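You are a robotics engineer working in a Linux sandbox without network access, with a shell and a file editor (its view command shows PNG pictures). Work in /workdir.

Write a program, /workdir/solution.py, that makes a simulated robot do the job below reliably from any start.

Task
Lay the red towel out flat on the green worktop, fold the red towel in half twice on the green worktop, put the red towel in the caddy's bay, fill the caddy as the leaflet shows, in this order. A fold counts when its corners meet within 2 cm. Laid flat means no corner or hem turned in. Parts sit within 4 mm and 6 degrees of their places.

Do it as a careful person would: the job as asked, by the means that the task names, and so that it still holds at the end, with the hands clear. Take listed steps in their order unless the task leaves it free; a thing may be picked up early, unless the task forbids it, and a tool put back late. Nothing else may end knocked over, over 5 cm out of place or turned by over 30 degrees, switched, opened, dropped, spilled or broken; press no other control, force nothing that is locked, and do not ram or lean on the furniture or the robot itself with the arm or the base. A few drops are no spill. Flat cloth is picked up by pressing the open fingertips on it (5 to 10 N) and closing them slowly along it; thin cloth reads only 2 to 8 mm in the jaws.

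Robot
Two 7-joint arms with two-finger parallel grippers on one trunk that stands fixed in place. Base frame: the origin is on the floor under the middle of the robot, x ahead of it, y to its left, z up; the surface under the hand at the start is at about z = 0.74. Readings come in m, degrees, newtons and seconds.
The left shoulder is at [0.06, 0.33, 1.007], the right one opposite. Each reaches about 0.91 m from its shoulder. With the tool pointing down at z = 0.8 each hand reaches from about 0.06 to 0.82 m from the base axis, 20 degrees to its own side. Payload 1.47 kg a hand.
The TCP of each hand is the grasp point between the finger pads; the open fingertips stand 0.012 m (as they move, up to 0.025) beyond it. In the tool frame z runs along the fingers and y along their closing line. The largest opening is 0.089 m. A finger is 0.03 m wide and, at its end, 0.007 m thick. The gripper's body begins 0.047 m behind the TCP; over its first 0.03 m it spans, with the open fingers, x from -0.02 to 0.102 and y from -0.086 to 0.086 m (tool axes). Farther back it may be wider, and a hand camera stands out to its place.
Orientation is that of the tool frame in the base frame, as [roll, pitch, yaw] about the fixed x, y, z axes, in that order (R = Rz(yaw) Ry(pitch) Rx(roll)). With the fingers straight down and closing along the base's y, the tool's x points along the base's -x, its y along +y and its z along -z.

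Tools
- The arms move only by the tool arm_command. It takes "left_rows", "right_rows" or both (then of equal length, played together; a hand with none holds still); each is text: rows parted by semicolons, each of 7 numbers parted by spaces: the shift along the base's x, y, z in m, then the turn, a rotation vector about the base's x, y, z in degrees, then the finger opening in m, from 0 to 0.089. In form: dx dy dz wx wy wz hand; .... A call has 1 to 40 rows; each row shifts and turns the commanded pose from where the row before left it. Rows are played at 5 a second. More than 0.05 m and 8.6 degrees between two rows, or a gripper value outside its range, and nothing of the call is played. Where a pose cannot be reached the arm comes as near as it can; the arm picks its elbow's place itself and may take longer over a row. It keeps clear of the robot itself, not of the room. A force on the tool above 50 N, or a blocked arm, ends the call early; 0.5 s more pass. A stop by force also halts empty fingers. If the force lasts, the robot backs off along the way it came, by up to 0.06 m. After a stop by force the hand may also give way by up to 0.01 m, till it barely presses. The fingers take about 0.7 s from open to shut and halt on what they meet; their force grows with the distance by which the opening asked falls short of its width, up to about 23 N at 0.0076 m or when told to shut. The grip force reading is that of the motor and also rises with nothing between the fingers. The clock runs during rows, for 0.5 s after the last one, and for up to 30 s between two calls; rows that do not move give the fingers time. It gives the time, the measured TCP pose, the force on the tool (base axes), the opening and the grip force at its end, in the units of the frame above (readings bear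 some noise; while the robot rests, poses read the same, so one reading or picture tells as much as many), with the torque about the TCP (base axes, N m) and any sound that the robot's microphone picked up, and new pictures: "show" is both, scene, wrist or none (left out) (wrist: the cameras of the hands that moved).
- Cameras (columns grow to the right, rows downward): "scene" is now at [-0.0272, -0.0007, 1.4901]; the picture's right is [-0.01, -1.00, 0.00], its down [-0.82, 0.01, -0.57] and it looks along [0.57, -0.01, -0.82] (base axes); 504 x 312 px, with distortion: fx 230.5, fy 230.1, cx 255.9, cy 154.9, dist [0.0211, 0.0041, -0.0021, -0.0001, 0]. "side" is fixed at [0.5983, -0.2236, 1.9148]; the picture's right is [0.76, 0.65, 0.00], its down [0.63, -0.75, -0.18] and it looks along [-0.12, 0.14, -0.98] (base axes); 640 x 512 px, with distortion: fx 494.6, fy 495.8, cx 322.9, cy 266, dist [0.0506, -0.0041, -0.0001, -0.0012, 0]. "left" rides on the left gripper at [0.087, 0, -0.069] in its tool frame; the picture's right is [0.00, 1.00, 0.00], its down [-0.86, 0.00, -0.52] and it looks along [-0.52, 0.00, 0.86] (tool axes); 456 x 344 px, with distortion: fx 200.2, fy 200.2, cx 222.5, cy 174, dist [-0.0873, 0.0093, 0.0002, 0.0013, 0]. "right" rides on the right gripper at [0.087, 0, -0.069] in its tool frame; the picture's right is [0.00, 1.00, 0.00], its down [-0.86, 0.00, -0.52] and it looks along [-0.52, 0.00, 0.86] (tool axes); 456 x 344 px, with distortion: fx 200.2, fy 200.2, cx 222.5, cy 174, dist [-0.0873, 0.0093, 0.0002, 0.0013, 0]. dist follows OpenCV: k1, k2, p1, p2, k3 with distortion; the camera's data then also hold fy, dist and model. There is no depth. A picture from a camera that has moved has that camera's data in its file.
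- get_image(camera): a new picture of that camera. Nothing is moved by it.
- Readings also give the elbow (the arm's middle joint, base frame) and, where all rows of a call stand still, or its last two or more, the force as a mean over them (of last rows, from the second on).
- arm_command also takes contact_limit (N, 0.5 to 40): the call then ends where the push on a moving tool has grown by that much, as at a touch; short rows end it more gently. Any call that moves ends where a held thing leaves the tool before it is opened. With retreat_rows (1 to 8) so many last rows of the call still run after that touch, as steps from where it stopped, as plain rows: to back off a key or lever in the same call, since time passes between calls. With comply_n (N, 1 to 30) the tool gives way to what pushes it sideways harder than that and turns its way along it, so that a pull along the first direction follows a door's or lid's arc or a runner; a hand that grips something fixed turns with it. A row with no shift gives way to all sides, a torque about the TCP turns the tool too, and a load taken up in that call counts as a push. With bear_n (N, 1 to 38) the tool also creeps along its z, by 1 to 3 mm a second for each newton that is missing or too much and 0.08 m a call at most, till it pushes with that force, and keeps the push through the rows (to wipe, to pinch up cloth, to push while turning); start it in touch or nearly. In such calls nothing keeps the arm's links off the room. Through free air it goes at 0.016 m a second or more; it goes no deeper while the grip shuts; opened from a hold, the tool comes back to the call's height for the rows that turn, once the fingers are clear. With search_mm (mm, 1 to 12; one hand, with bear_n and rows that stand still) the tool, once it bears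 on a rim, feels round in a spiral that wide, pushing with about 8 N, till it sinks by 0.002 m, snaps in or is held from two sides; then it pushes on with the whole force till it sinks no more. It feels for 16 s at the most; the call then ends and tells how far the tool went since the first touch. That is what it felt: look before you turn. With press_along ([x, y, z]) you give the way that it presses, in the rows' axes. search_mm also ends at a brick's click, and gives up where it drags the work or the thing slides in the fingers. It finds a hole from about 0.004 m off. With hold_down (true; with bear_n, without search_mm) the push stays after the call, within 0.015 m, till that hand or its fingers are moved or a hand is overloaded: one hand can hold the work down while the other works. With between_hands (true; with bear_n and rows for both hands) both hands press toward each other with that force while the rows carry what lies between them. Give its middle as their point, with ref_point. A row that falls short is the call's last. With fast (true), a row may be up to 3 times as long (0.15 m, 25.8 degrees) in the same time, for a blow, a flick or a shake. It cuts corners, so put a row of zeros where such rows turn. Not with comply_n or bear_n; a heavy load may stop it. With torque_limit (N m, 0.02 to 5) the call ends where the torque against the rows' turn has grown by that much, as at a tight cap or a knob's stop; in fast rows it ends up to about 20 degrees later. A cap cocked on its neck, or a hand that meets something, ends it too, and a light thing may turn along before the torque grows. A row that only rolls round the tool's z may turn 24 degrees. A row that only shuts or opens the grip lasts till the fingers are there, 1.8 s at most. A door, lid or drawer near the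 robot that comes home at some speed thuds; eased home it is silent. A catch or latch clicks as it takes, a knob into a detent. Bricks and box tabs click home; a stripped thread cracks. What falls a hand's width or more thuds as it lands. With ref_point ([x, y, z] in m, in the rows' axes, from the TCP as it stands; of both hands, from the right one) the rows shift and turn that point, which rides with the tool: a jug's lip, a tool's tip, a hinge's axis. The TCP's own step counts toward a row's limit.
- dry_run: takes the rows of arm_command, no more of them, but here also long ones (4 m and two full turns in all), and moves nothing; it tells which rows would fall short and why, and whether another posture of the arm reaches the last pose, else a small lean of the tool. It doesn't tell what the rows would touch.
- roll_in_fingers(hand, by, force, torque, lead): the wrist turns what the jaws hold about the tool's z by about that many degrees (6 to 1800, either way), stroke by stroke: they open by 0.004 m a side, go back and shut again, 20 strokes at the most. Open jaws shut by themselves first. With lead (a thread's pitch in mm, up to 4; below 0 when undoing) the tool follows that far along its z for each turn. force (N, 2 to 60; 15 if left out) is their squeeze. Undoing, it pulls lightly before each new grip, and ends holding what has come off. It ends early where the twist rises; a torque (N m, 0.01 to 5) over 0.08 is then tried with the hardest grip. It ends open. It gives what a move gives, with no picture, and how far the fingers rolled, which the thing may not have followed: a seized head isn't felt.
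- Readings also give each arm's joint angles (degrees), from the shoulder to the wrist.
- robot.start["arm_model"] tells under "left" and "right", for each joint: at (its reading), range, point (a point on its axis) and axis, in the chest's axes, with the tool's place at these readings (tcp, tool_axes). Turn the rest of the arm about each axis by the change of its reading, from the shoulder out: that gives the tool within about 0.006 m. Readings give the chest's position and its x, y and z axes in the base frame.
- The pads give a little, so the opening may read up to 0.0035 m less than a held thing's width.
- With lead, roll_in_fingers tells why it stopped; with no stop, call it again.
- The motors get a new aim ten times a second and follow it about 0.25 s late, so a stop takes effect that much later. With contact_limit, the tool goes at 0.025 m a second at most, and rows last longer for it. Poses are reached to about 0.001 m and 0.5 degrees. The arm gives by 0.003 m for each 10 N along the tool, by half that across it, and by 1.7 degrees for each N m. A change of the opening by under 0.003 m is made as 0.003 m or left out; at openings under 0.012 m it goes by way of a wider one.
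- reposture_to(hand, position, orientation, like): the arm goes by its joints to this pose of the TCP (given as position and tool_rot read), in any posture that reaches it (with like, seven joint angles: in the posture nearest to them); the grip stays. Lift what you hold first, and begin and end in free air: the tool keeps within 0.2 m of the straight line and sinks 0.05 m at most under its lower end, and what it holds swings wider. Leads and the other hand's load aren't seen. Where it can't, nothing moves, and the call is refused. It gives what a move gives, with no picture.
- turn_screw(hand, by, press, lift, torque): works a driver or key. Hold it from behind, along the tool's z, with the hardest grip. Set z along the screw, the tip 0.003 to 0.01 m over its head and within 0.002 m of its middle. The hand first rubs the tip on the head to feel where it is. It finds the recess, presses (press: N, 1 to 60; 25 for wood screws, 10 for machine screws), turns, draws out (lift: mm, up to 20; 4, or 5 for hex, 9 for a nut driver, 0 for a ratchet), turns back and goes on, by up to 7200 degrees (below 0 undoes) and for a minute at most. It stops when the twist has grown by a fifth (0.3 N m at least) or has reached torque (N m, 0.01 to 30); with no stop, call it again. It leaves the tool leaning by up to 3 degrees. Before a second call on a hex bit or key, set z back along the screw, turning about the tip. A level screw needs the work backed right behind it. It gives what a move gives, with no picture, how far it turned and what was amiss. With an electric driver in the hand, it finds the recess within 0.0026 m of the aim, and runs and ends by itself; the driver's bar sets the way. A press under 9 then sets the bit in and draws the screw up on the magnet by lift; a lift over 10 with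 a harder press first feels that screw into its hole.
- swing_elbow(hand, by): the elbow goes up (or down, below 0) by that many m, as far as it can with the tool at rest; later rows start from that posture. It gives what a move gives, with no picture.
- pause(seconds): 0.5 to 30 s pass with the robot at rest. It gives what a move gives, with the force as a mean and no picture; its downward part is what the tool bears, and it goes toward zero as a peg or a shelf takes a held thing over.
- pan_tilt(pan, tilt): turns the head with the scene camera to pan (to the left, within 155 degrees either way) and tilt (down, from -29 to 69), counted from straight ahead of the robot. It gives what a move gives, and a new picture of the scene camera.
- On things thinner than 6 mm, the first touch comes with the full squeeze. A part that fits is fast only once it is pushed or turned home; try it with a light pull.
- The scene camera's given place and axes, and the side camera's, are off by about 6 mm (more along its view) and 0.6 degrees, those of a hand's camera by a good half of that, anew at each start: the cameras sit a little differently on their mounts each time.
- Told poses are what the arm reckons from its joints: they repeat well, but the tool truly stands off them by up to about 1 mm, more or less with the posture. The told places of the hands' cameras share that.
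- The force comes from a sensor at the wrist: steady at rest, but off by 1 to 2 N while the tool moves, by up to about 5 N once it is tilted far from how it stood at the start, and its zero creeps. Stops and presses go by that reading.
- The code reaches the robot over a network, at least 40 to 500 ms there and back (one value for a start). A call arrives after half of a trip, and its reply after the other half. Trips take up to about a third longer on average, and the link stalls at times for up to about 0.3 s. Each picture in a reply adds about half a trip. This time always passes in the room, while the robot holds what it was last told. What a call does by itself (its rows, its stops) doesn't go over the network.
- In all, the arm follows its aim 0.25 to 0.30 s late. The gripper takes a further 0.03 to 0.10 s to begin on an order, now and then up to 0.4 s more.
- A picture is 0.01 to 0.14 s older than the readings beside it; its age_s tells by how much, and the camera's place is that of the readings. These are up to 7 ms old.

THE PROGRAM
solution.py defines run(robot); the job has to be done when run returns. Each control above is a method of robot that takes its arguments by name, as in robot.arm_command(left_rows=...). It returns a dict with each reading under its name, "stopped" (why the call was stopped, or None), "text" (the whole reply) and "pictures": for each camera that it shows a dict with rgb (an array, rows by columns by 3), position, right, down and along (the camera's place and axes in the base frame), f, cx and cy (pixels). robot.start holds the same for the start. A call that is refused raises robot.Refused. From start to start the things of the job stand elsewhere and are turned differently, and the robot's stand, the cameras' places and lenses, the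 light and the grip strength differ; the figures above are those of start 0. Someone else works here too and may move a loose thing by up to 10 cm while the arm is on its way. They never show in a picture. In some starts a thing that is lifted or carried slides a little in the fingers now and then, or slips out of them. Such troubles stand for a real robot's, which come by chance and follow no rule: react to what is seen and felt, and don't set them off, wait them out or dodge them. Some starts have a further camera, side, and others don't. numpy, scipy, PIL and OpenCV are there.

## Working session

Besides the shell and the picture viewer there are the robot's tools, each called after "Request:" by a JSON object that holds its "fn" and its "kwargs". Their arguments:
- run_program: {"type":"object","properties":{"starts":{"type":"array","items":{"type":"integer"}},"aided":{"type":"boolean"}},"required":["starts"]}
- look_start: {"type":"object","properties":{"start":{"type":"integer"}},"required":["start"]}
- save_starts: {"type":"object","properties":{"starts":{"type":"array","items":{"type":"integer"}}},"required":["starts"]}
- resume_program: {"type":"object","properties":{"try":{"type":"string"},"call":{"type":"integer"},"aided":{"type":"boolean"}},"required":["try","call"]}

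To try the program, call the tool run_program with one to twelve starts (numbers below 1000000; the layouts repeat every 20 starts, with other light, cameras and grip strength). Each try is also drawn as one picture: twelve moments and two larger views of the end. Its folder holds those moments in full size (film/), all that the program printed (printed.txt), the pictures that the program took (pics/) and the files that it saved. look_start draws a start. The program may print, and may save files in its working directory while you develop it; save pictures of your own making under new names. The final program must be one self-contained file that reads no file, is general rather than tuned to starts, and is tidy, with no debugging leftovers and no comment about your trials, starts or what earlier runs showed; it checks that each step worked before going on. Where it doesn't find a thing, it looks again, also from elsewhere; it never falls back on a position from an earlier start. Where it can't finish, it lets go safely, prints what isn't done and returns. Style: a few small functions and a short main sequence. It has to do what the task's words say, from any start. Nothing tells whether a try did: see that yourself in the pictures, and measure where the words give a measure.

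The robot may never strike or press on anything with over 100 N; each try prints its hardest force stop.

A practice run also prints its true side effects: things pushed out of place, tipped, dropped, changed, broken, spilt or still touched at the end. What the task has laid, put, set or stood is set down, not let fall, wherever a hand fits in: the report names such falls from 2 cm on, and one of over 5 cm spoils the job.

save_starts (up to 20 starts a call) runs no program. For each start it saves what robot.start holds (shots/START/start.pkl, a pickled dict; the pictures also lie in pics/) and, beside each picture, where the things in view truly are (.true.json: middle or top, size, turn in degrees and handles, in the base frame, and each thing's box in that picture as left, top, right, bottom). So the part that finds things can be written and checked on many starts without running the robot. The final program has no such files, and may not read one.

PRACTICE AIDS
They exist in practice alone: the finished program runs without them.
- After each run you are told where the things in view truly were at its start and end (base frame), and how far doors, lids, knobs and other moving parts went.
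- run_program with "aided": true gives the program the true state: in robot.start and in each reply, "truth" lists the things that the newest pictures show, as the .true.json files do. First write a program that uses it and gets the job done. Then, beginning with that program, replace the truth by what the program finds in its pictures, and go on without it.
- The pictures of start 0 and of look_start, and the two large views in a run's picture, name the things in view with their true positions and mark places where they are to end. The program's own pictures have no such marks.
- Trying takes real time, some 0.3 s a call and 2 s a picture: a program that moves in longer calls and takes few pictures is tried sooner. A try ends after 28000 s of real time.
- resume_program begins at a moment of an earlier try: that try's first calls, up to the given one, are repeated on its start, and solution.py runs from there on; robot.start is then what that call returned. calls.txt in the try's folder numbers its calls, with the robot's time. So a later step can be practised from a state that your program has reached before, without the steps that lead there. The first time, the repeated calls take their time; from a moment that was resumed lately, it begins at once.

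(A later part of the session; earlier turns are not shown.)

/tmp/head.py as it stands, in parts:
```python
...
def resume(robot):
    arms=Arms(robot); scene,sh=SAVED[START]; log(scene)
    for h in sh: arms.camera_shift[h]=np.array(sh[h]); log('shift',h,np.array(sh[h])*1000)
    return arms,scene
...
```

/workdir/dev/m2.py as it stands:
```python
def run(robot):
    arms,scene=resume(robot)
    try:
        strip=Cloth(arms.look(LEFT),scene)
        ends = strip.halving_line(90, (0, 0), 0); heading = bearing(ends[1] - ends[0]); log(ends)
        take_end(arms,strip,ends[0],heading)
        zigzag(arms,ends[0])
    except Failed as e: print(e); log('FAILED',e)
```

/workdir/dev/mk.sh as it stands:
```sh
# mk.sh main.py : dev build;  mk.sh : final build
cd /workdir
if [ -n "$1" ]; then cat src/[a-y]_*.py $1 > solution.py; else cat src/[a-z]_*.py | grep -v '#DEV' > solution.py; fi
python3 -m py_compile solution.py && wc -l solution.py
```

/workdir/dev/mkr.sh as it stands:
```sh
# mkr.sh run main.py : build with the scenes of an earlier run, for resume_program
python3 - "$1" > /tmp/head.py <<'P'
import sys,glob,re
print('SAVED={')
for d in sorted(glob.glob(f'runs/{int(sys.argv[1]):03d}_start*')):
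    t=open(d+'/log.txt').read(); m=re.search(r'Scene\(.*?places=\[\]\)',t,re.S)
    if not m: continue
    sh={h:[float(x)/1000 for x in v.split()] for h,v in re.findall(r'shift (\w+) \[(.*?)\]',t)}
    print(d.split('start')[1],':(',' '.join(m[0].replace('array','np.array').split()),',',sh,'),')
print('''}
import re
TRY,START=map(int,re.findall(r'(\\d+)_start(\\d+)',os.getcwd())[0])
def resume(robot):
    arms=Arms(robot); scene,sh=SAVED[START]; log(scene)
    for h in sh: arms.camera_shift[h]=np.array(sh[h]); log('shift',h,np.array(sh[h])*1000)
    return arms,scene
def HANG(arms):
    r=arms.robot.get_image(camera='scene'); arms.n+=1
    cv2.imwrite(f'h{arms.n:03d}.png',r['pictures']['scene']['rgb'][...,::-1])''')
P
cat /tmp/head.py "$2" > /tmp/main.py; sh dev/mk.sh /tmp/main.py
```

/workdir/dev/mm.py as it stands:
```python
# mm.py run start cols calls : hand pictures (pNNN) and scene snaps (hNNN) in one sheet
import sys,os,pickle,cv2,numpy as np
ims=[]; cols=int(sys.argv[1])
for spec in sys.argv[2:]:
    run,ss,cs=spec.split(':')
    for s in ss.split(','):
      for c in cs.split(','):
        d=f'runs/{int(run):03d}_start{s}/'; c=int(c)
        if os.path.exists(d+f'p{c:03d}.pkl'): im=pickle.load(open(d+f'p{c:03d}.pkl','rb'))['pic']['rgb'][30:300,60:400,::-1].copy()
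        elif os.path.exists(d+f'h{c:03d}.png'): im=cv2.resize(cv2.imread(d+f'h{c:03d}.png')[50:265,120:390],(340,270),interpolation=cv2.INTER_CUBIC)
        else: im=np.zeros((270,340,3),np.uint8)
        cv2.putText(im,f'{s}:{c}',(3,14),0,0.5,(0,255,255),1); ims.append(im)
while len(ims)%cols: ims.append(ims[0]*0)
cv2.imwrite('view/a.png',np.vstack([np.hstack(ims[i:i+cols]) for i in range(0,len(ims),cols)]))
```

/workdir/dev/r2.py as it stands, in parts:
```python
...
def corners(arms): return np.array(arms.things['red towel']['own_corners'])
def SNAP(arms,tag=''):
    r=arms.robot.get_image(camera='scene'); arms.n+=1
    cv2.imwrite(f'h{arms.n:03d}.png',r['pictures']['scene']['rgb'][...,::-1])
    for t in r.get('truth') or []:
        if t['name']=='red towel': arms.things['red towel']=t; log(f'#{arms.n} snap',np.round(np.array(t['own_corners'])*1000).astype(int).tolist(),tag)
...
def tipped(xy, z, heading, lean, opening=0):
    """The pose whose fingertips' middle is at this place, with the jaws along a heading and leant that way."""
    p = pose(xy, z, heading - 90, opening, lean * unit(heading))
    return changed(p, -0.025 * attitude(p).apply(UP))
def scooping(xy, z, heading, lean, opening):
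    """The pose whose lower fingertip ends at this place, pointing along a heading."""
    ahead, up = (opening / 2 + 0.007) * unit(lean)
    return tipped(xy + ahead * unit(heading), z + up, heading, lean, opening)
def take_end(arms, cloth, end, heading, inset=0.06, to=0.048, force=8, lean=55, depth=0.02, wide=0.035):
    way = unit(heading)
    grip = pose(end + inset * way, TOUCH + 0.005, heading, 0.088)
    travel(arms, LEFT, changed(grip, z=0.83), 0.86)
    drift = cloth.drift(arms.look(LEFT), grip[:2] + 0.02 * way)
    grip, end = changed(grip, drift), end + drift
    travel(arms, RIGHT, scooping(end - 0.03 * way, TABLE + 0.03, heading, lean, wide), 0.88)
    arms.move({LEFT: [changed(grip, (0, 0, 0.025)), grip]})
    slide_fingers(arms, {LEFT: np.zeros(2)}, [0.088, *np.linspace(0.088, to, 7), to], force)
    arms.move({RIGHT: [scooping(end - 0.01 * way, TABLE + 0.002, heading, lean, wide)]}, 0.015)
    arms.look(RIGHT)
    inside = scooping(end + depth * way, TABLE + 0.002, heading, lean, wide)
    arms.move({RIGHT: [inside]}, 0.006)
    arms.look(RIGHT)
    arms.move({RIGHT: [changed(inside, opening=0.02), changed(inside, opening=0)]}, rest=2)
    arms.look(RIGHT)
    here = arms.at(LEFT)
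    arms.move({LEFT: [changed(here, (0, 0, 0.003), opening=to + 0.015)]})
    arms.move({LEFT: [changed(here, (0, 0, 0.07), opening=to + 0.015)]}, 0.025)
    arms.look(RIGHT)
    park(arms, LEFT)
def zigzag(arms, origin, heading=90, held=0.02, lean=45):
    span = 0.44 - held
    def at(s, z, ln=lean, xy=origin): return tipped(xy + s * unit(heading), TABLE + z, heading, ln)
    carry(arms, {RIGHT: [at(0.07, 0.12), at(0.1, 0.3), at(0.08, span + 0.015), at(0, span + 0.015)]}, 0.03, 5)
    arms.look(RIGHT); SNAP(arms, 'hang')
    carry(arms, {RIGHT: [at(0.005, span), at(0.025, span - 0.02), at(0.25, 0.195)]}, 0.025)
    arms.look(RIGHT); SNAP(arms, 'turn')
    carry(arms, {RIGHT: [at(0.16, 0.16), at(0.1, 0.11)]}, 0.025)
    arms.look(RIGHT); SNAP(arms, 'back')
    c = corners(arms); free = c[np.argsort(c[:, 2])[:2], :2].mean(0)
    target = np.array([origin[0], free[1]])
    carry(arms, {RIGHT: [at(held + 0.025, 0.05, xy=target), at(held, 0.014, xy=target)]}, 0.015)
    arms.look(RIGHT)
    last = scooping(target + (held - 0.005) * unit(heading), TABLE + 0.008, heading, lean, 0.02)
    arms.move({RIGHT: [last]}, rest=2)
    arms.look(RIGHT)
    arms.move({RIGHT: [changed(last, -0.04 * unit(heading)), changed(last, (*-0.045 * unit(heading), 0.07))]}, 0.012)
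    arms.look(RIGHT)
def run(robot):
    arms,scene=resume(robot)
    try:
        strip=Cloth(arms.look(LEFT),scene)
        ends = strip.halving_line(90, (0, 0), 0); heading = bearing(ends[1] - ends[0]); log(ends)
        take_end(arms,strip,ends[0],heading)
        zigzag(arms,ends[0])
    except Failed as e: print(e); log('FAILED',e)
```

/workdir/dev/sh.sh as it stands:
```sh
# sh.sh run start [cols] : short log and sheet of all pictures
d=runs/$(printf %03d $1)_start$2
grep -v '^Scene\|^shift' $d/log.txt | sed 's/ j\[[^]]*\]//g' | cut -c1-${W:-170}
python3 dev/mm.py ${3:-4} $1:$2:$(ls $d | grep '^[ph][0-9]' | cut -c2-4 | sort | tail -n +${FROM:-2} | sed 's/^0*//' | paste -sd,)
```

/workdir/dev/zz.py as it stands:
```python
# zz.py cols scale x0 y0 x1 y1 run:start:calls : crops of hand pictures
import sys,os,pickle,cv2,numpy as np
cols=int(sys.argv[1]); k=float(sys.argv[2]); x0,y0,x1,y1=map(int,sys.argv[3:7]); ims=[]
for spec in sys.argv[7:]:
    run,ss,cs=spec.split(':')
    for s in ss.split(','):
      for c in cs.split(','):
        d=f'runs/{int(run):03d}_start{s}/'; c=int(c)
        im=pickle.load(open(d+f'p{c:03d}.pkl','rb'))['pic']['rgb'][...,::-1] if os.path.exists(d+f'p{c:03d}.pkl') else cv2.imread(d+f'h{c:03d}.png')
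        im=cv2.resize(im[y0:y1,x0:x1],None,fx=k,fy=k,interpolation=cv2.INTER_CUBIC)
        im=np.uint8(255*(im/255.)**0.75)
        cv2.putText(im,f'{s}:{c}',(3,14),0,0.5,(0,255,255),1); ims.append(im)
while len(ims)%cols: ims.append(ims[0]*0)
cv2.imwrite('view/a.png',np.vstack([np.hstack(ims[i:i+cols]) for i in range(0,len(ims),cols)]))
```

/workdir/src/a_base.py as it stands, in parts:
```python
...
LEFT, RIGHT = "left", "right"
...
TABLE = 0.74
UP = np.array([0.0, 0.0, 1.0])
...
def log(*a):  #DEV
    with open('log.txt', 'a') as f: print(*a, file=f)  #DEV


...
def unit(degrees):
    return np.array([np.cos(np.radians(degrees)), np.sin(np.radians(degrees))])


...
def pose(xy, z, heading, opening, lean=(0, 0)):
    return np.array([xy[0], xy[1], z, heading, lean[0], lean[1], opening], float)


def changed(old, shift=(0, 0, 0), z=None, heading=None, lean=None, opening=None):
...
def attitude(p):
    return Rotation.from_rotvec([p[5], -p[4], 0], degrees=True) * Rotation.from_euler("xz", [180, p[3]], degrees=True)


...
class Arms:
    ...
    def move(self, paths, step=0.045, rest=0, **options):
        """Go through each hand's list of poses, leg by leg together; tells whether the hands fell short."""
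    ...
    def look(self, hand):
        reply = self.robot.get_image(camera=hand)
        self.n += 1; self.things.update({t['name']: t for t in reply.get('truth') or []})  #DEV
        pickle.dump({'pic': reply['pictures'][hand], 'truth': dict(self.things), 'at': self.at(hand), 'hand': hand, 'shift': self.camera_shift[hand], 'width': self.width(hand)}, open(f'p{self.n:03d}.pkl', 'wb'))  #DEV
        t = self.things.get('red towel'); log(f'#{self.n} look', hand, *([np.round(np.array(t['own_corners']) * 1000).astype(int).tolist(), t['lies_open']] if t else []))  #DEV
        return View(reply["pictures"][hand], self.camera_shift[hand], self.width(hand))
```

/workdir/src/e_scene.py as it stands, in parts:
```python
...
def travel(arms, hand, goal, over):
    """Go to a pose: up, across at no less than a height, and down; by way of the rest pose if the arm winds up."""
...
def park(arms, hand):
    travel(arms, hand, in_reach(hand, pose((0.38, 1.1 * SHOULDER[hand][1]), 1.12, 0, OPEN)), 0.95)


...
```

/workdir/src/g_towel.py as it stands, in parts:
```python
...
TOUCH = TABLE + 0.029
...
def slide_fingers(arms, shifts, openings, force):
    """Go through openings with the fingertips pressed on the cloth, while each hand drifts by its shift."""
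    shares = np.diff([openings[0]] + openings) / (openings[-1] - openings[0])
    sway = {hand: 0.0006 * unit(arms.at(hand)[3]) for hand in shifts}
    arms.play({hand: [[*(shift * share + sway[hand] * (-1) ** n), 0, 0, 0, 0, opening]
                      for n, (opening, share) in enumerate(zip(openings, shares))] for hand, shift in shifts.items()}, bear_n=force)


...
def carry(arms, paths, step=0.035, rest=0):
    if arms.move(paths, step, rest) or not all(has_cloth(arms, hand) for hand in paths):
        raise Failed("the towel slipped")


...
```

View /workdir/view/a.png

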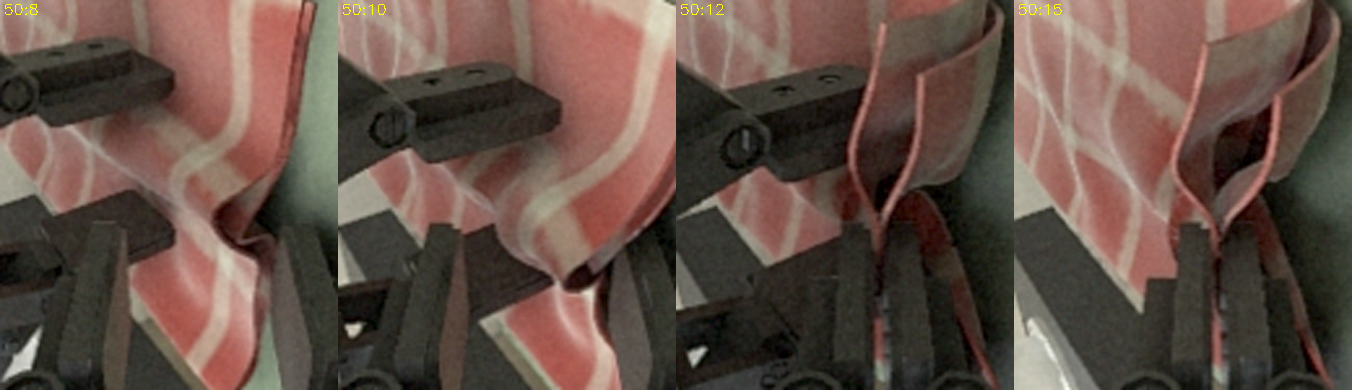

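```bash
cd /workdir; cat > dev/geo.py <<'P'
import json,glob,numpy as np
seen={}
for d in glob.glob('shots/*'):
    s=int(d.split('/')[1]); 
    if s%20 in seen: continue
    T={}
    for f in glob.glob(d+'/**/*.true.json',recursive=True):
        j=json.load(open(f)); j=j if isinstance(j,list) else j.get('things',j)
        for t in j: T[t['name']]=t
    seen[s%20]=T
for k in sorted(seen):
    T=seen[k]; w=T['green worktop']['top']; c=T.get('barbecue caddy'); l=T.get('leaflet')
    a=np.radians([v for kk,v in c.items() if 'turn' in kk or 'yaw' in kk][0]); edge=c['middle'][1]+0.137*abs(np.sin(a))+0.142*abs(np.cos(a))
    front=w[0]-0.28; x=max(front+0.03,0.27)+0.08
    print(k,'front %.2f wall %.2f edge %.3f wall-edge %.2f'%(front,w[1]+0.685,edge,w[1]+0.685-edge),'caddy x %.2f yaw %d'%(c['middle'][0],np.degrees(a)),'leaflet',l and np.round(l['middle'][:2],2),'R reach %.3f'%np.hypot(x-0.06,edge+0.27+0.33))
P
python3 dev/geo.py || head -c 900 $(ls shots/0/*/*.true.json shots/0/*.true.json 2>/dev/null| head -1)
```

```text
{"time_s": 0.0, "things": [{"name": "red towel", "centre": [0.486, 0.391, 0.755], "corners": [[0.395, 0.29, 0.742], [0.565, 0.264, 0.753], [0.647, 0.469, 0.741], [0.364, 0.44, 0.749]], "top_z": 0.796, "own_corners": [[0.424, 0.437, 0.741], [0.395, 0.29, 0.742], [0.565, 0.272, 0.741], [0.647, 0.469, 0.741]], "lies_open": 0.37, "box": [309, 53, 447, 203]}, {"name": "green worktop", "top": [0.56, 0.0, 0.74], "size": [1.37, 0.56], "yaw": 90.0}, {"name": "caddy's bay", "top": [0.453, -0.216, 0.746], "size": [0.192, 0.27], "yaw": -96.0}, {"name": "barbecue caddy", "centre": [0.45, -0.25, 0.757], "size": [0.274, 0.284, 0.034], "yaw": -96.0, "tilt": 0, "foot_top_z": [0.74, 0.774], "box": [-21, 5, 132, 191]}, {"name": "ketchup bottle", "centre": [0.454, -0.467, 0.818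], "size": [0.047, 0.047, 0.156], "yaw": -83.0, "tilt": 0, "foot_top_z": [0.74, 0.896]}, {"name": "mustard bottle", "centre": [0.458Traceback (most recent call last):
  File "/workdir/dev/geo.py", line 13, in <module>
    a=np.radians([v for kk,v in c.items() if 'turn' in kk or 'yaw' in kk][0]); edge=c['middle'][1]+0.137*abs(np.sin(a))+0.142*abs(np.cos(a))
                                                                                    ~^^^^^^^^^^
KeyError: 'middle'
```

```bash
cd /workdir; sed -i "s/\['middle'\]/['centre']/g" dev/geo.py; python3 dev/geo.py
```

```text
0 front 0.28 wall 0.69 edge -0.099 wall-edge 0.78 caddy x 0.45 yaw -96 leaflet [ 0.73 -0.31] R reach 0.600
1 front 0.38 wall 0.64 edge -0.183 wall-edge 0.82 caddy x 0.54 yaw -91 leaflet None R reach 0.599
2 front 0.33 wall 0.69 edge -0.116 wall-edge 0.80 caddy x 0.51 yaw -87 leaflet [ 0.77 -0.34] R reach 0.616
3 front 0.28 wall 0.69 edge -0.131 wall-edge 0.82 caddy x 0.47 yaw -87 leaflet [ 0.73 -0.36] R reach 0.574
4 front 0.18 wall 0.69 edge -0.078 wall-edge 0.76 caddy x 0.36 yaw -82 leaflet [ 0.63 -0.34] R reach 0.598
5 front 0.33 wall 0.64 edge -0.188 wall-edge 0.82 caddy x 0.51 yaw -91 leaflet [ 0.78 -0.39] R reach 0.561
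6 front 0.28 wall 0.64 edge -0.107 wall-edge 0.74 caddy x 0.46 yaw -89 leaflet [ 0.73 -0.39] R reach 0.594
7 front 0.18 wall 0.74 edge -0.104 wall-edge 0.84 caddy x 0.34 yaw -91 leaflet [ 0.61 -0.28] R reach 0.575
8 front 0.33 wall 0.59 edge -0.193 wall-edge 0.78 caddy x 0.49 yaw -180 leaflet None R reach 0.557
9 front 0.18 wall 0.59 edge -0.155 wall-edge 0.74 caddy x 0.35 yaw -87 leaflet None R reach 0.531
10 front 0.33 wall 0.59 edge -0.178 wall-edge 0.76 caddy x 0.50 yaw -94 leaflet None R reach 0.568
11 front 0.23 wall 0.69 edge -0.069 wall-edge 0.75 caddy x 0.40 yaw -95 leaflet [ 0.68 -0.34] R reach 0.605
12 front 0.28 wall 0.74 edge -0.070 wall-edge 0.80 caddy x 0.45 yaw -93 leaflet [ 0.73 -0.27] R reach 0.625
13 front 0.38 wall 0.64 edge -0.111 wall-edge 0.75 caddy x 0.56 yaw -97 leaflet None R reach 0.651
14 front 0.23 wall 0.64 edge -0.090 wall-edge 0.73 caddy x 0.40 yaw -102 leaflet None R reach 0.586
15 front 0.38 wall 0.59 edge -0.166 wall-edge 0.75 caddy x 0.54 yaw -91 leaflet None R reach 0.611
16 front 0.33 wall 0.64 edge -0.158 wall-edge 0.79 caddy x 0.52 yaw -85 leaflet None R reach 0.583
17 front 0.33 wall 0.64 edge -0.133 wall-edge 0.77 caddy x 0.50 yaw -94 leaflet None R reach 0.602
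18 front 0.28 wall 0.59 edge -0.216 wall-edge 0.80 caddy x 0.47 yaw 177 leaflet [ 0.73 -0.44] R reach 0.506
19 front 0.33 wall 0.64 edge -0.171 wall-edge 0.81 caddy x 0.49 yaw -92 leaflet [ 0.77 -0.35] R reach 0.573
```

```bash
cd /workdir; python3 - <<'P'
s=open('dev/zh.py').read()
s=s[:s.index('def take_end')]+'''def take_end(arms, cloth, end, heading, inset=0.04, to=0.05, force=8, lean=55, depth=0.016, wide=0.035):
    way = unit(heading)
    grip = pose(end + inset * way, TOUCH + 0.005, heading, 0.088)
    travel(arms, LEFT, changed(grip, z=0.83), 0.86)
    drift = cloth.drift(arms.look(LEFT), grip[:2] + 0.02 * way)
    grip, end = changed(grip, drift), end + drift
    travel(arms, RIGHT, scooping(end - 0.04 * way, TABLE + 0.02, heading, lean, wide), 0.88)
    arms.move({LEFT: [changed(grip, (0, 0, 0.025)), grip]})
    slide_fingers(arms, {LEFT: np.zeros(2)}, [0.088, *np.linspace(0.088, to, 7), to], force)
    end = end + arms.at(LEFT)[:2] - grip[:2]
    arms.move({RIGHT: [scooping(end - 0.01 * way, TABLE + 0.002, heading, lean, wide)]}, 0.015)
    arms.look(RIGHT)
    inside = scooping(end + depth * way, TABLE + 0.002, heading, lean, wide)
    arms.move({RIGHT: [inside]}, 0.006)
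    arms.look(RIGHT)
    here = arms.at(LEFT)
    arms.move({LEFT: [changed(here, (0, 0, 0.006), opening=to + 0.015), changed(here, (0, 0.01, 0.05), opening=to + 0.015)]}, 0.012)
    arms.look(RIGHT)
    arms.move({RIGHT: [changed(inside, opening=0.02), changed(inside, opening=0)]}, rest=2)
    arms.look(RIGHT)
    park(arms, LEFT)
def flip(arms, origin, heading=90, pull=0.08, held=0.02, land=-15, mid=10):
    def at(s, z, ln, xy=origin): return tipped(xy + s * unit(heading), TABLE + z, heading, ln)
    carry(arms, {RIGHT: [at(0, 0.08, 45), at(-pull, 0.19, 30), at(0, 0.205, mid)]}, 0.025)
    arms.look(RIGHT); SNAP(arms, 'top')
    c = corners(arms); free = c[np.argsort(c[:, 2])[:2], :2].mean(0)
    target = np.array([origin[0], free[1]])
    carry(arms, {RIGHT: [at(-0.11, 0.135, land/2, target), at(-0.065, 0.075, land, target)]}, 0.02)
    arms.look(RIGHT)
    carry(arms, {RIGHT: [at(-held - 0.025, 0.035, land, target)]}, 0.015)
    arms.look(RIGHT)
    last = at(-held - 0.006, 0.016, land, target)
    carry(arms, {RIGHT: [last]}, 0.012)
    arms.look(RIGHT)
    arms.move({RIGHT: [changed(last, 0.008 * unit(heading), opening=0.02)]}, rest=2)
    arms.look(RIGHT)
    arms.move({RIGHT: [changed(last, 0.045 * unit(heading), opening=0.02), changed(last, (*0.045 * unit(heading), 0.07), opening=0.02)]}, 0.012)
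    arms.look(RIGHT)
'''
open('dev/zh.py','w').write(s)
P
sed -i 's/zigzag(arms,ends\[0\])/flip(arms,ends[0],heading)/' dev/m2.py
cat dev/zf.py dev/zh.py dev/m2.py > dev/r2.py; sh dev/mkr.sh 37 dev/r2.py
```

```text
1287 solution.py
```

Request:
{"fn": "resume_program", "kwargs": {"try": "037_start50", "call": 79, "aided": true}}

```text
start 50: the program ran to its end; ended at 228 s after 19 calls; force stops 0; side effects: cd towel is still touched; picture: runs/042_start50/film.png
truly, at the start (base frame, m): red towel middle [0.553, 0.315, 0.758], its own corners [[0.49, 0.348, 0.741], [0.478, 0.2, 0.742], [0.646, 0.228, 0.741], [0.682, 0.42, 0.741]], 33% lying open; green worktop top [0.61, -0.1, 0.74], turned 90.0 degrees; caddy's bay top [0.501, -0.291, 0.746], turned -94.0 degrees; barbecue caddy middle [0.498, -0.325, 0.757], turned -94.0 degrees; ketchup bottle middle [0.406, -0.661, 0.818], turned 102.0 degrees; mustard bottle middle [0.494, -0.585, 0.818], turned -156.0 degrees; salt pot middle [0.634, -0.576, 0.781], turned -107.0 degrees; pepper pot middle [0.655, -0.66, 0.781], turned -117.0 degrees; leaflet middle [0.768, -0.32, 0.873], turned -92.0 degrees
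truly, at the end (base frame, m): red towel middle [0.439, 0.153, 0.753], its own corners [[0.508, 0.28, 0.741], [0.488, 0.307, 0.741], [0.462, 0.057, 0.76], [0.488, 0.227, 0.833]], 32% lying open; green worktop top [0.61, -0.1, 0.74], turned 90.0 degrees; caddy's bay top [0.501, -0.291, 0.746], turned -94.0 degrees; barbecue caddy middle [0.498, -0.325, 0.757], turned -94.0 degrees; ketchup bottle middle [0.406, -0.661, 0.818], turned 102.0 degrees; mustard bottle middle [0.494, -0.585, 0.818], turned -156.0 degrees; salt pot middle [0.634, -0.576, 0.781], turned -107.0 degrees; pepper pot middle [0.655, -0.66, 0.781], turned -117.0 degrees
the towel slipped
```

```bash
cd /workdir; FROM=3 sh dev/sh.sh 42 50 | tail -n +7
```

```text
#4 t=202.1 (4.5) R [ 0.418 -0.027  0.793] [ 0  0 55] F[-0.2, 0.2, 0.3] w0.0348 
#5 t=203.2 (1.1) L [0.417 0.06  0.774] [90  0  0] F[0.7, -0.3, 0.1] w0.0889 
#6 t=207.3 (4.1) L [0.419 0.059 0.765] [90  0 -1] F[0.4, -1.5, 7.9] w0.0495 
#7 t=208.6 (1.3) R [0.419 0.003 0.777] [ 0  0 55] F[0.3, -1.0, 1.0] w0.0352 
#8 look right [[493, 454, 742], [491, 453, 741], [478, 16, 741], [484, 19, 742]] 0.49
#9 t=211.3 (2.7) R [0.422 0.017 0.776] [-1  1 56] F[0.3, -18.1, 3.3] w0.0352 
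#10 look right [[493, 454, 742], [490, 453, 741], [477, 27, 741], [483, 29, 742]] 0.47
#11 t=213.2 (1.9) L [0.417 0.072 0.812] [90  0  0] F[0.4, -0.4, -0.2] w0.0651 
#12 look right [[493, 454, 742], [490, 453, 741], [488, 28, 741], [490, 29, 742]] 0.5
#13 t=215.5 (2.3) R [0.42  0.029 0.776] [ 0  0 55] F[-0.3, 0.2, 0.2] w0.0015 
#14 look right [[493, 454, 742], [490, 453, 741], [488, 28, 745], [489, 31, 757]] 0.49
#15 t=220.5 (5.0) L [0.38  0.363 1.12 ] [0 0 0] F[0.4, -0.6, -0.3] w0.0871 
#16 t=223.8 (3.3) R [0.419 0.016 0.97 ] [ 0  0 10] F[0.0, -0.1, -0.2] w0.0015 
#17 look right [[508, 280, 741], [488, 307, 741], [559, -14, 784], [456, -21, 938]] 0.38
#18 snap [[508, 280, 741], [488, 307, 741], [541, 13, 768], [457, -21, 939]] top
#19 t=227.6 (3.8) R [0.417 0.22  0.858] [  0   0 -12] F[0.4, -0.1, 0.0] w0.0015  right hand out of reach, approached as far as the arm can: row 13 (row 13: the arm would 
FAILED the towel slipped
```

View /workdir/view/a.png

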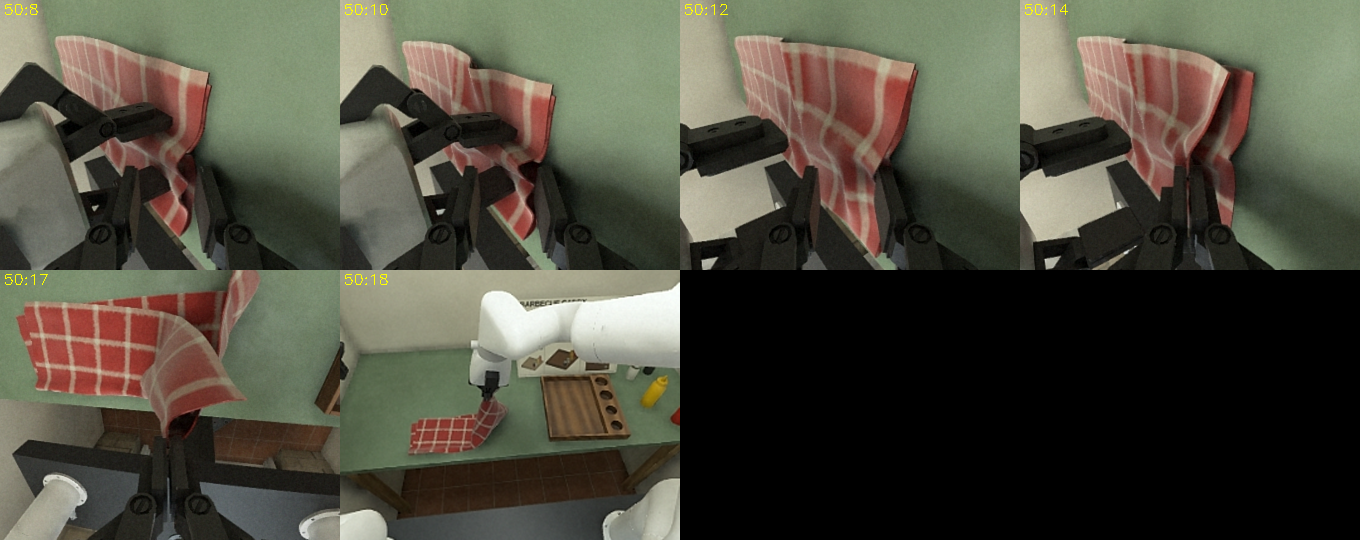

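```bash
cd /workdir; python3 dev/zz.py 4 2.6 150 110 280 260 42:50:8,10,12,14
```

```text
(no output)
```

View /workdir/view/a.png

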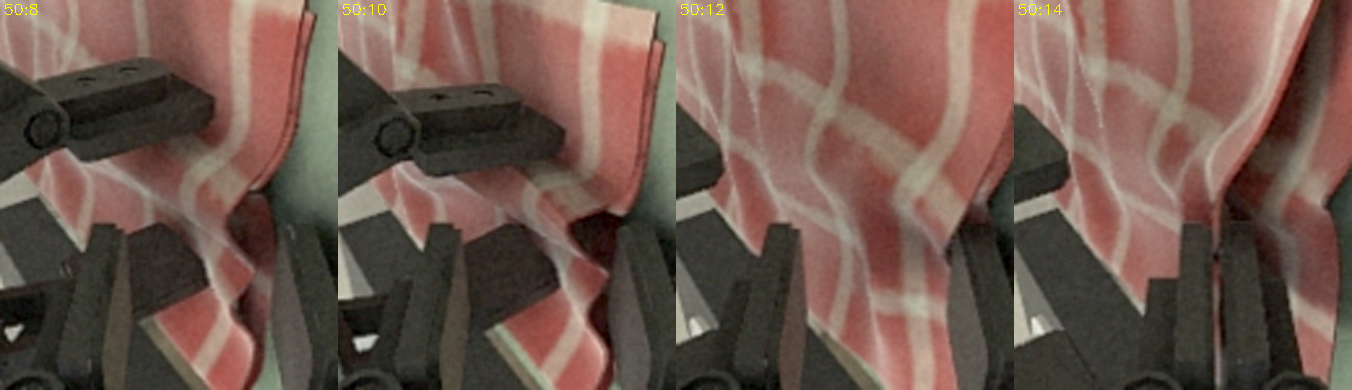

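```bash
cd /workdir
python3 - <<'P'
s=open('dev/zh.py').read()
s=s.replace("inset=0.04, to=0.05, force=8, lean=55, depth=0.016","inset=0.065, to=0.044, force=8, lean=55, depth=0.018")
a=s.index("    here = arms.at(LEFT)\n"); b=s.index("    park(arms, LEFT)")
s=s[:a]+'''    arms.move({RIGHT: [changed(inside, opening=0.02), changed(inside, opening=0)]}, rest=2)
    here = arms.at(LEFT)
    arms.move({LEFT: [changed(here, (0, 0, 0.006), opening=to + 0.015), changed(here, (0, 0.01, 0.05), opening=to + 0.015)]}, 0.012)
    arms.look(RIGHT)
'''+s[b:]
s=s.replace("pull=0.08, held=0.02, land=-15","pull=0.11, held=0.02, land=0")
open('dev/zh.py','w').write(s)
P
cat dev/zf.py dev/zh.py dev/m2.py > dev/r2.py; sh dev/mkr.sh 37 dev/r2.py
```

```text
1286 solution.py
```

Request:
{"fn": "resume_program", "kwargs": {"try": "037_start50", "call": 79, "aided": true}}

```text
start 50: the program ran to its end; ended at 234 s after 27 calls; force stops 0; side effects: none; picture: runs/043_start50/film.png
truly, at the start (base frame, m): red towel middle [0.553, 0.315, 0.758], its own corners [[0.49, 0.348, 0.741], [0.478, 0.2, 0.742], [0.646, 0.228, 0.741], [0.682, 0.42, 0.741]], 33% lying open; green worktop top [0.61, -0.1, 0.74], turned 90.0 degrees; caddy's bay top [0.501, -0.291, 0.746], turned -94.0 degrees; barbecue caddy middle [0.498, -0.325, 0.757], turned -94.0 degrees; ketchup bottle middle [0.406, -0.661, 0.818], turned 102.0 degrees; mustard bottle middle [0.494, -0.585, 0.818], turned -156.0 degrees; salt pot middle [0.634, -0.576, 0.781], turned -107.0 degrees; pepper pot middle [0.655, -0.66, 0.781], turned -117.0 degrees; leaflet middle [0.768, -0.32, 0.873], turned -92.0 degrees
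truly, at the end (base frame, m): red towel middle [0.417, 0.128, 0.747], its own corners [[0.488, 0.237, 0.741], [0.479, 0.251, 0.741], [0.451, 0.094, 0.744], [0.46, 0.209, 0.744]], 31% lying open; green worktop top [0.61, -0.1, 0.74], turned 90.0 degrees; caddy's bay top [0.501, -0.291, 0.746], turned -94.0 degrees; barbecue caddy middle [0.498, -0.325, 0.757], turned -94.0 degrees; ketchup bottle middle [0.406, -0.661, 0.818], turned 102.0 degrees; mustard bottle middle [0.494, -0.585, 0.818], turned -156.0 degrees; salt pot middle [0.634, -0.576, 0.781], turned -107.0 degrees; pepper pot middle [0.655, -0.66, 0.781], turned -117.0 degrees
```

```bash
cd /workdir; FROM=3 sh dev/sh.sh 43 50 | tail -n +9
```

```text
#6 t=206.8 (4.0) L [0.419 0.084 0.766] [90  0  0] F[0.7, -1.5, 5.9] w0.0444 
#7 t=208.1 (1.3) R [0.419 0.003 0.777] [ 0  0 55] F[-0.2, 0.2, 0.4] w0.0352 
#8 look right [[493, 452, 742], [491, 451, 741], [477, 16, 741], [483, 18, 742]] 0.48
#9 t=210.0 (1.9) R [0.42  0.029 0.776] [ 0  0 56] F[0.1, -3.2, 0.8] w0.0352 
#10 look right [[493, 452, 742], [491, 451, 741], [472, 18, 747], [482, 20, 747]] 0.48
#11 t=211.9 (1.9) R [0.418 0.032 0.776] [ 0  0 55] F[0.1, -0.5, 0.2] w0.0099 
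#12 t=213.6 (1.7) L [0.418 0.096 0.813] [90  0  0] F[0.2, -0.4, 0.1] w0.0592 
#13 look right [[493, 452, 742], [491, 451, 741], [472, 17, 747], [481, 19, 750]] 0.48
#14 t=218.6 (5.0) L [0.379 0.362 1.12 ] [0 0 0] F[0.7, -0.5, 0.0] w0.0869 
#15 t=222.3 (3.7) R [0.419 0.017 0.97 ] [ 0  0 10] F[0.1, 0.2, -0.2] w0.0099 
#16 look right [[488, 237, 741], [479, 251, 741], [465, 17, 792], [474, 36, 905]] 0.32
#17 snap [[488, 237, 741], [479, 251, 741], [421, 39, 793], [449, 55, 895]] top
#18 t=225.8 (3.5) R [0.418 0.178 0.841] [0 0 0] F[0.1, 0.2, -0.4] w0.0097 
#19 look right [[488, 237, 741], [479, 251, 741], [439, 90, 743], [457, 188, 756]] 0.31
#20 t=227.6 (1.8) R [0.419 0.199 0.8  ] [0 0 0] F[0.1, 0.0, -0.2] w0.0097 
#21 look right [[488, 237, 741], [479, 251, 741], [439, 88, 743], [451, 191, 743]] 0.31
#22 t=229.1 (1.5) R [0.42  0.219 0.782] [0 0 0] F[0.8, -0.3, 0.1] w0.0097 
#23 look right [[488, 237, 741], [479, 251, 741], [450, 92, 743], [452, 200, 743]] 0.3
#24 t=230.7 (1.6) R [0.418 0.225 0.78 ] [0 0 0] F[0.2, 0.1, -0.1] w0.0196 
#25 look right [[488, 237, 741], [479, 251, 741], [450, 92, 743], [453, 200, 743]] 0.3
#26 t=233.6 (2.9) R [0.419 0.263 0.851] [0 0 0] F[0.1, -0.1, -0.4] w0.0196 
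#27 look right [[488, 237, 741], [479, 251, 741], [451, 94, 744], [460, 209, 744]] 0.31
```

View /workdir/view/a.png

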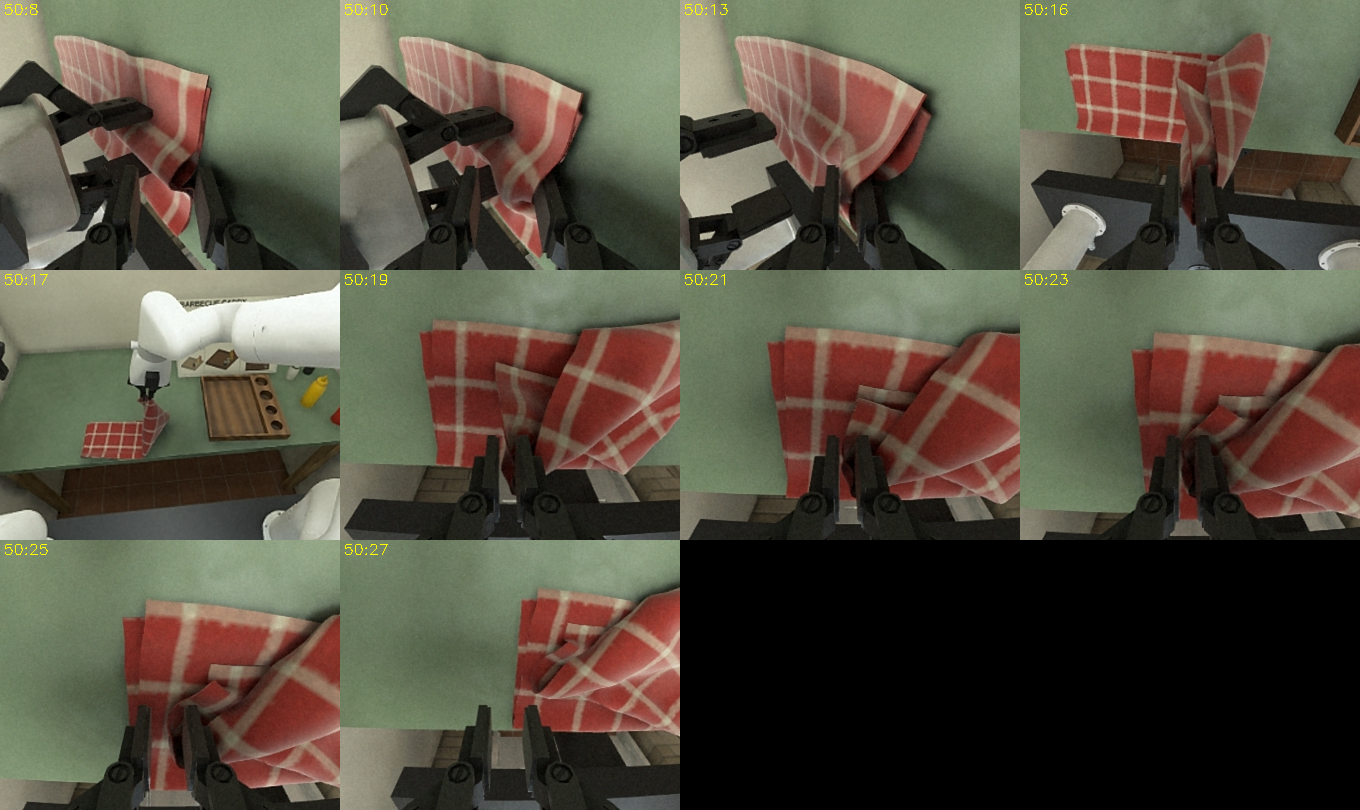

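```bash
cd /workdir
python3 - <<'P'
s=open('dev/zh.py').read()
o=open('runs/041_start50/solution.py').read()
t=o[o.index('def take_end'):o.index('def zigzag')]
s=s[:s.index('def take_end')]+t+s[s.index('def flip'):]
open('dev/zh.py','w').write(s)
P
cat dev/zf.py dev/zh.py dev/m2.py > dev/r2.py; sh dev/mkr.sh 37 dev/r2.py
```

```text
1287 solution.py
```

Request:
{"fn": "resume_program", "kwargs": {"try": "037_start50", "call": 79, "aided": true}}

```text
start 50: the program ran to its end; ended at 236 s after 29 calls; force stops 0; side effects: none; picture: runs/044_start50/film.png
truly, at the start (base frame, m): red towel middle [0.553, 0.315, 0.758], its own corners [[0.49, 0.348, 0.741], [0.478, 0.2, 0.742], [0.646, 0.228, 0.741], [0.682, 0.42, 0.741]], 33% lying open; green worktop top [0.61, -0.1, 0.74], turned 90.0 degrees; caddy's bay top [0.501, -0.291, 0.746], turned -94.0 degrees; barbecue caddy middle [0.498, -0.325, 0.757], turned -94.0 degrees; ketchup bottle middle [0.406, -0.661, 0.818], turned 102.0 degrees; mustard bottle middle [0.494, -0.585, 0.818], turned -156.0 degrees; salt pot middle [0.634, -0.576, 0.781], turned -107.0 degrees; pepper pot middle [0.655, -0.66, 0.781], turned -117.0 degrees; leaflet middle [0.768, -0.32, 0.873], turned -92.0 degrees
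truly, at the end (base frame, m): red towel middle [0.435, 0.121, 0.745], its own corners [[0.512, 0.225, 0.742], [0.51, 0.224, 0.741], [0.489, 0.223, 0.747], [0.492, 0.232, 0.746]], 26% lying open; green worktop top [0.61, -0.1, 0.74], turned 90.0 degrees; caddy's bay top [0.501, -0.291, 0.746], turned -94.0 degrees; barbecue caddy middle [0.498, -0.325, 0.757], turned -94.0 degrees; ketchup bottle middle [0.406, -0.661, 0.818], turned 102.0 degrees; mustard bottle middle [0.494, -0.585, 0.818], turned -156.0 degrees; salt pot middle [0.634, -0.576, 0.781], turned -107.0 degrees; pepper pot middle [0.655, -0.66, 0.781], turned -117.0 degrees
```

```bash
cd /workdir; FROM=6 sh dev/sh.sh 44 50 | tail -n +13
```

```text
#10 look right [[493, 453, 742], [491, 451, 741], [475, 19, 746], [481, 20, 745]] 0.48
#11 t=213.0 (2.1) R [0.415 0.039 0.775] [ 0  0 54] F[-0.6, -2.6, 0.3] w0.0029 
#12 look right [[493, 453, 742], [491, 451, 741], [465, 25, 760], [475, 27, 767]] 0.47
#13 t=214.6 (1.6) L [0.417 0.081 0.766] [90  0  0] F[1.6, 1.8, 1.2] w0.0627 
#14 t=216.0 (1.4) L [0.419 0.081 0.835] [90  0  0] F[1.0, -0.2, -0.3] w0.0627 
#15 look right [[493, 453, 742], [491, 451, 741], [455, 24, 747], [468, 23, 755]] 0.48
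#16 t=220.9 (4.9) L [0.379 0.363 1.12 ] [0 0 0] F[0.5, -0.6, -0.3] w0.0884 
#17 t=224.6 (3.7) R [0.419 0.016 0.971] [ 0  0 10] F[0.1, 0.0, -0.2] w0.0029 
#18 look right [[512, 225, 742], [509, 224, 741], [478, 22, 963], [485, 24, 967]] 0.28
#19 snap [[512, 225, 742], [509, 224, 741], [478, 22, 963], [485, 24, 967]] top
#20 t=228.1 (3.5) R [0.418 0.159 0.839] [0 0 0] F[0.1, -0.1, -0.1] w0.0029 
#21 look right [[512, 225, 742], [509, 224, 741], [474, 170, 836], [477, 185, 834]] 0.26
#22 t=229.7 (1.6) R [0.419 0.18  0.801] [0 0 0] F[0.1, 0.1, 0.2] w0.0029 
#23 look right [[512, 225, 742], [509, 224, 741], [474, 188, 803], [474, 210, 796]] 0.26
#24 t=231.6 (1.9) R [0.419 0.197 0.781] [0 0 0] F[0.2, -0.1, 0.7] w0.0029 
#25 look right [[512, 225, 742], [510, 224, 741], [475, 202, 783], [479, 222, 775]] 0.26
#26 t=233.1 (1.5) R [0.418 0.207 0.78 ] [0 0 0] F[0.2, -0.2, -0.2] w0.0196 
#27 look right [[512, 225, 742], [509, 224, 741], [485, 220, 760], [485, 231, 750]] 0.26
#28 t=236.1 (3.0) R [0.418 0.243 0.851] [0 0 0] F[0.2, 0.2, -0.2] w0.0196 
#29 look right [[512, 225, 742], [510, 224, 741], [489, 223, 747], [492, 232, 746]] 0.26
```

View /workdir/view/a.png

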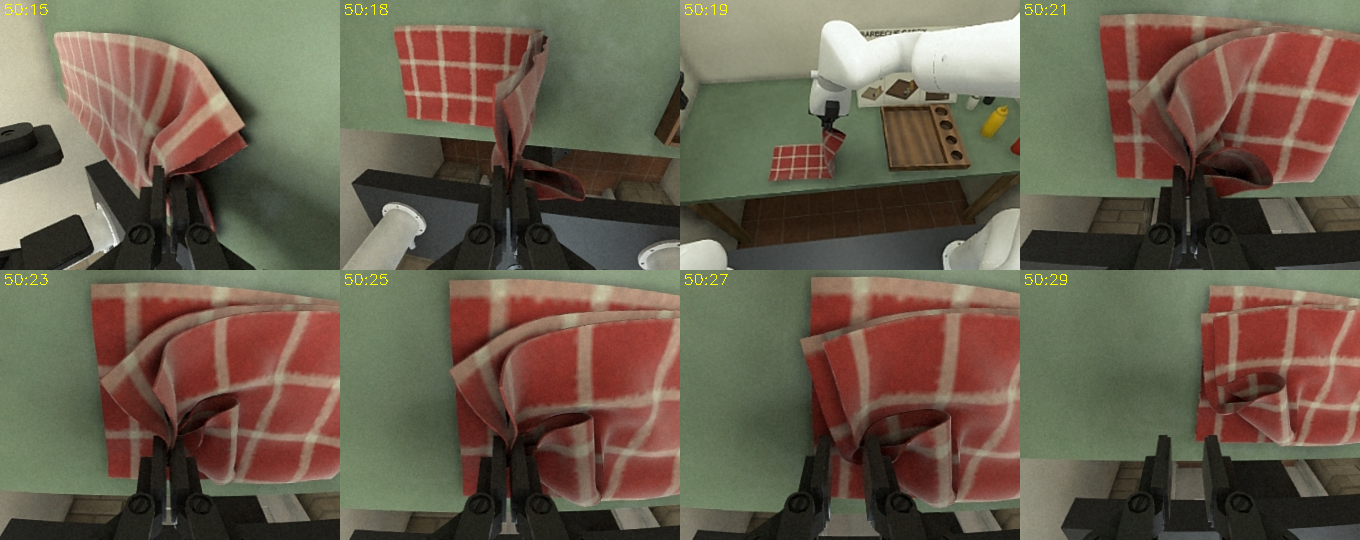

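```bash
cd /workdir
grep -A4 'F1 hang' runs/037_start50/log.txt | cut -c1-200
python3 - <<'P'
s=open('dev/zh.py').read()
s=s[:s.index('def take_end')]+'''def edgewise(tip, heading, lean, opening):
    """The pose whose fingertips are at this point, with the jaws across the worktop and leant along it."""
    p = pose(tip[:2], tip[2], heading, opening, (0, lean))
    return changed(p, -0.025 * attitude(p).apply(UP))
def tips_of(arms, hand):
    p = arms.at(hand)
    return p[:3] + 0.025 * attitude(p).apply(UP)
def hand_over(arms, scene, w, up=0.075, aside=0.04):
    arms.move({LEFT: [changed(arms.at(LEFT), (-0.3 * w, 0), opening=0.6 * w)]}, 0.006, 1)
    arms.move({LEFT: [changed(arms.at(LEFT), (-0.01, 0), z=0.92)]}, 0.025)
    held = tips_of(arms, RIGHT)
    held = np.array([held[0] + aside, held[1], TABLE + up])
    carry(arms, {RIGHT: [edgewise(held, -90, 0, 0)]}, 0.02)
    corner = held + [0, -0.016, w / 2]
    astride = edgewise(corner + [0, 0.052, -0.058], 90, -45, 0.07)
    back = attitude(astride).apply(UP)
    travel(arms, LEFT, changed(astride, -0.08 * back), 0.9)
    arms.look(LEFT)
    arms.move({LEFT: [astride]}, 0.02)
    arms.look(LEFT); arms.look(RIGHT)
    arms.move({LEFT: [changed(astride, opening=0.03), changed(astride, opening=0)]}, rest=2)
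    arms.look(LEFT)
    here = arms.at(RIGHT)
    arms.move({RIGHT: [changed(here, opening=0.025)]}, rest=1)
    arms.move({RIGHT: [changed(here, (0, -0.05, 0.03), opening=0.025)]}, 0.025)
    rise = np.array([0.03, 0, TABLE + 0.235 - corner[2]])
    take = edgewise(corner + rise + [0, 0.024, -0.078], -90, 90, 0.08)
    arms.move({RIGHT: [changed(take, (0, -0.09))]})
    carry(arms, {LEFT: [changed(arms.at(LEFT), rise)]}, 0.025, 2)
    arms.look(RIGHT); SNAP(arms, 'offer')
    arms.move({RIGHT: [take]}, 0.02)
    arms.look(RIGHT)
    arms.move({RIGHT: [changed(take, opening=0.03), changed(take, opening=0)]}, rest=2)
    here = arms.at(LEFT)
    arms.move({LEFT: [changed(here, opening=0.03)]}, rest=1)
    arms.move({LEFT: [changed(here, -0.09 * back, opening=0.03)]}, 0.025)
    arms.look(RIGHT); arms.look(LEFT)
    park(arms, LEFT)
    return tips_of(arms, RIGHT)
def flip(arms, tip, pull=0.07, held=0.024):
    def at(xy, z, heading=0): return edgewise(np.array([*xy, TABLE + z]), heading, 0, 0)
    carry(arms, {RIGHT: [at(tip[:2] - [0, 0.03], 0.2, -90), at(tip[:2] - [0, pull + 0.03], 0.19), at(tip[:2], 0.205)]}, 0.025)
    arms.look(RIGHT); SNAP(arms, 'top')
    c = corners(arms); target = c[np.argsort(c[:, 2])[:2], :2].mean(0) - [0.07, 0]
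    carry(arms, {RIGHT: [at(target - [0, 0.11], 0.135), at(target - [0, 0.065], 0.075), at(target - [0, held + 0.025], 0.035)]}, 0.02)
    arms.look(RIGHT)
    last = at(target - [0, held + 0.006], 0.016)
    carry(arms, {RIGHT: [last]}, 0.012)
    arms.look(RIGHT)
    arms.move({RIGHT: [changed(last, (0, 0.008), opening=0.02)]}, rest=2)
    arms.move({RIGHT: [changed(last, (0, 0.045), opening=0.02), changed(last, (0, 0.045, 0.07), opening=0.02)]}, 0.012)
    arms.look(RIGHT)
'''
open('dev/zh.py','w').write(s)
P
cat > dev/m2.py <<'P'
def run(robot):
    arms,scene=resume(robot)
    try:
        flip(arms,hand_over(arms,scene,0.046))
    except Failed as e: print(e); log('FAILED',e)
P
cat dev/zf.py dev/zh.py dev/m2.py > dev/r2.py; sh dev/mkr.sh 37 dev/r2.py
```

```text
#73 snap [[560, 456, 764], [559, 454, 762], [556, 18, 764], [561, 19, 763]] F1 hang
#74 t=179.4 (3.1) L [0.359 0.44  0.772] [90  0  0] F[0.3, -0.4, -0.1] w0.0029 j[-25  -3   5 160   1  24  69] R [0.359 0.036 0.773] [-90   0   0] F[0.3, 0.1, 0.3] w0.0029 j[ 28  21  22 128 -14  34 151]
#75 t=180.9 (1.5) L [0.345 0.44  0.772] [90  0  0] F[0.6, -0.4, -0.1] w0.0279 j[-25  -5   4 162   1  23  68] R [0.344 0.036 0.771] [-90   0   0] F[0.4, 0.0, -0.1] w0.0273 j[ 30  20  22 130 -14  33 153
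#76 t=182.8 (1.9) L [0.335 0.44  0.92 ] [90  0  0] F[0.8, -0.4, -0.2] w0.0279 j[-27 -32   4 154   3  58  66] R [0.335 0.036 0.85 ] [-90   0   0] F[0.1, -0.2, -0.2] w0.0273 j[ 28   8  26 129  -5  44 14
#77 t=187.4 (4.6) R [ 0.38  -0.363  1.12 ] [0 0 0] F[0.1, 0.3, -0.1] w0.0889 j[ 24 -32 -20 119 -11  92   6] 
1298 solution.py
```

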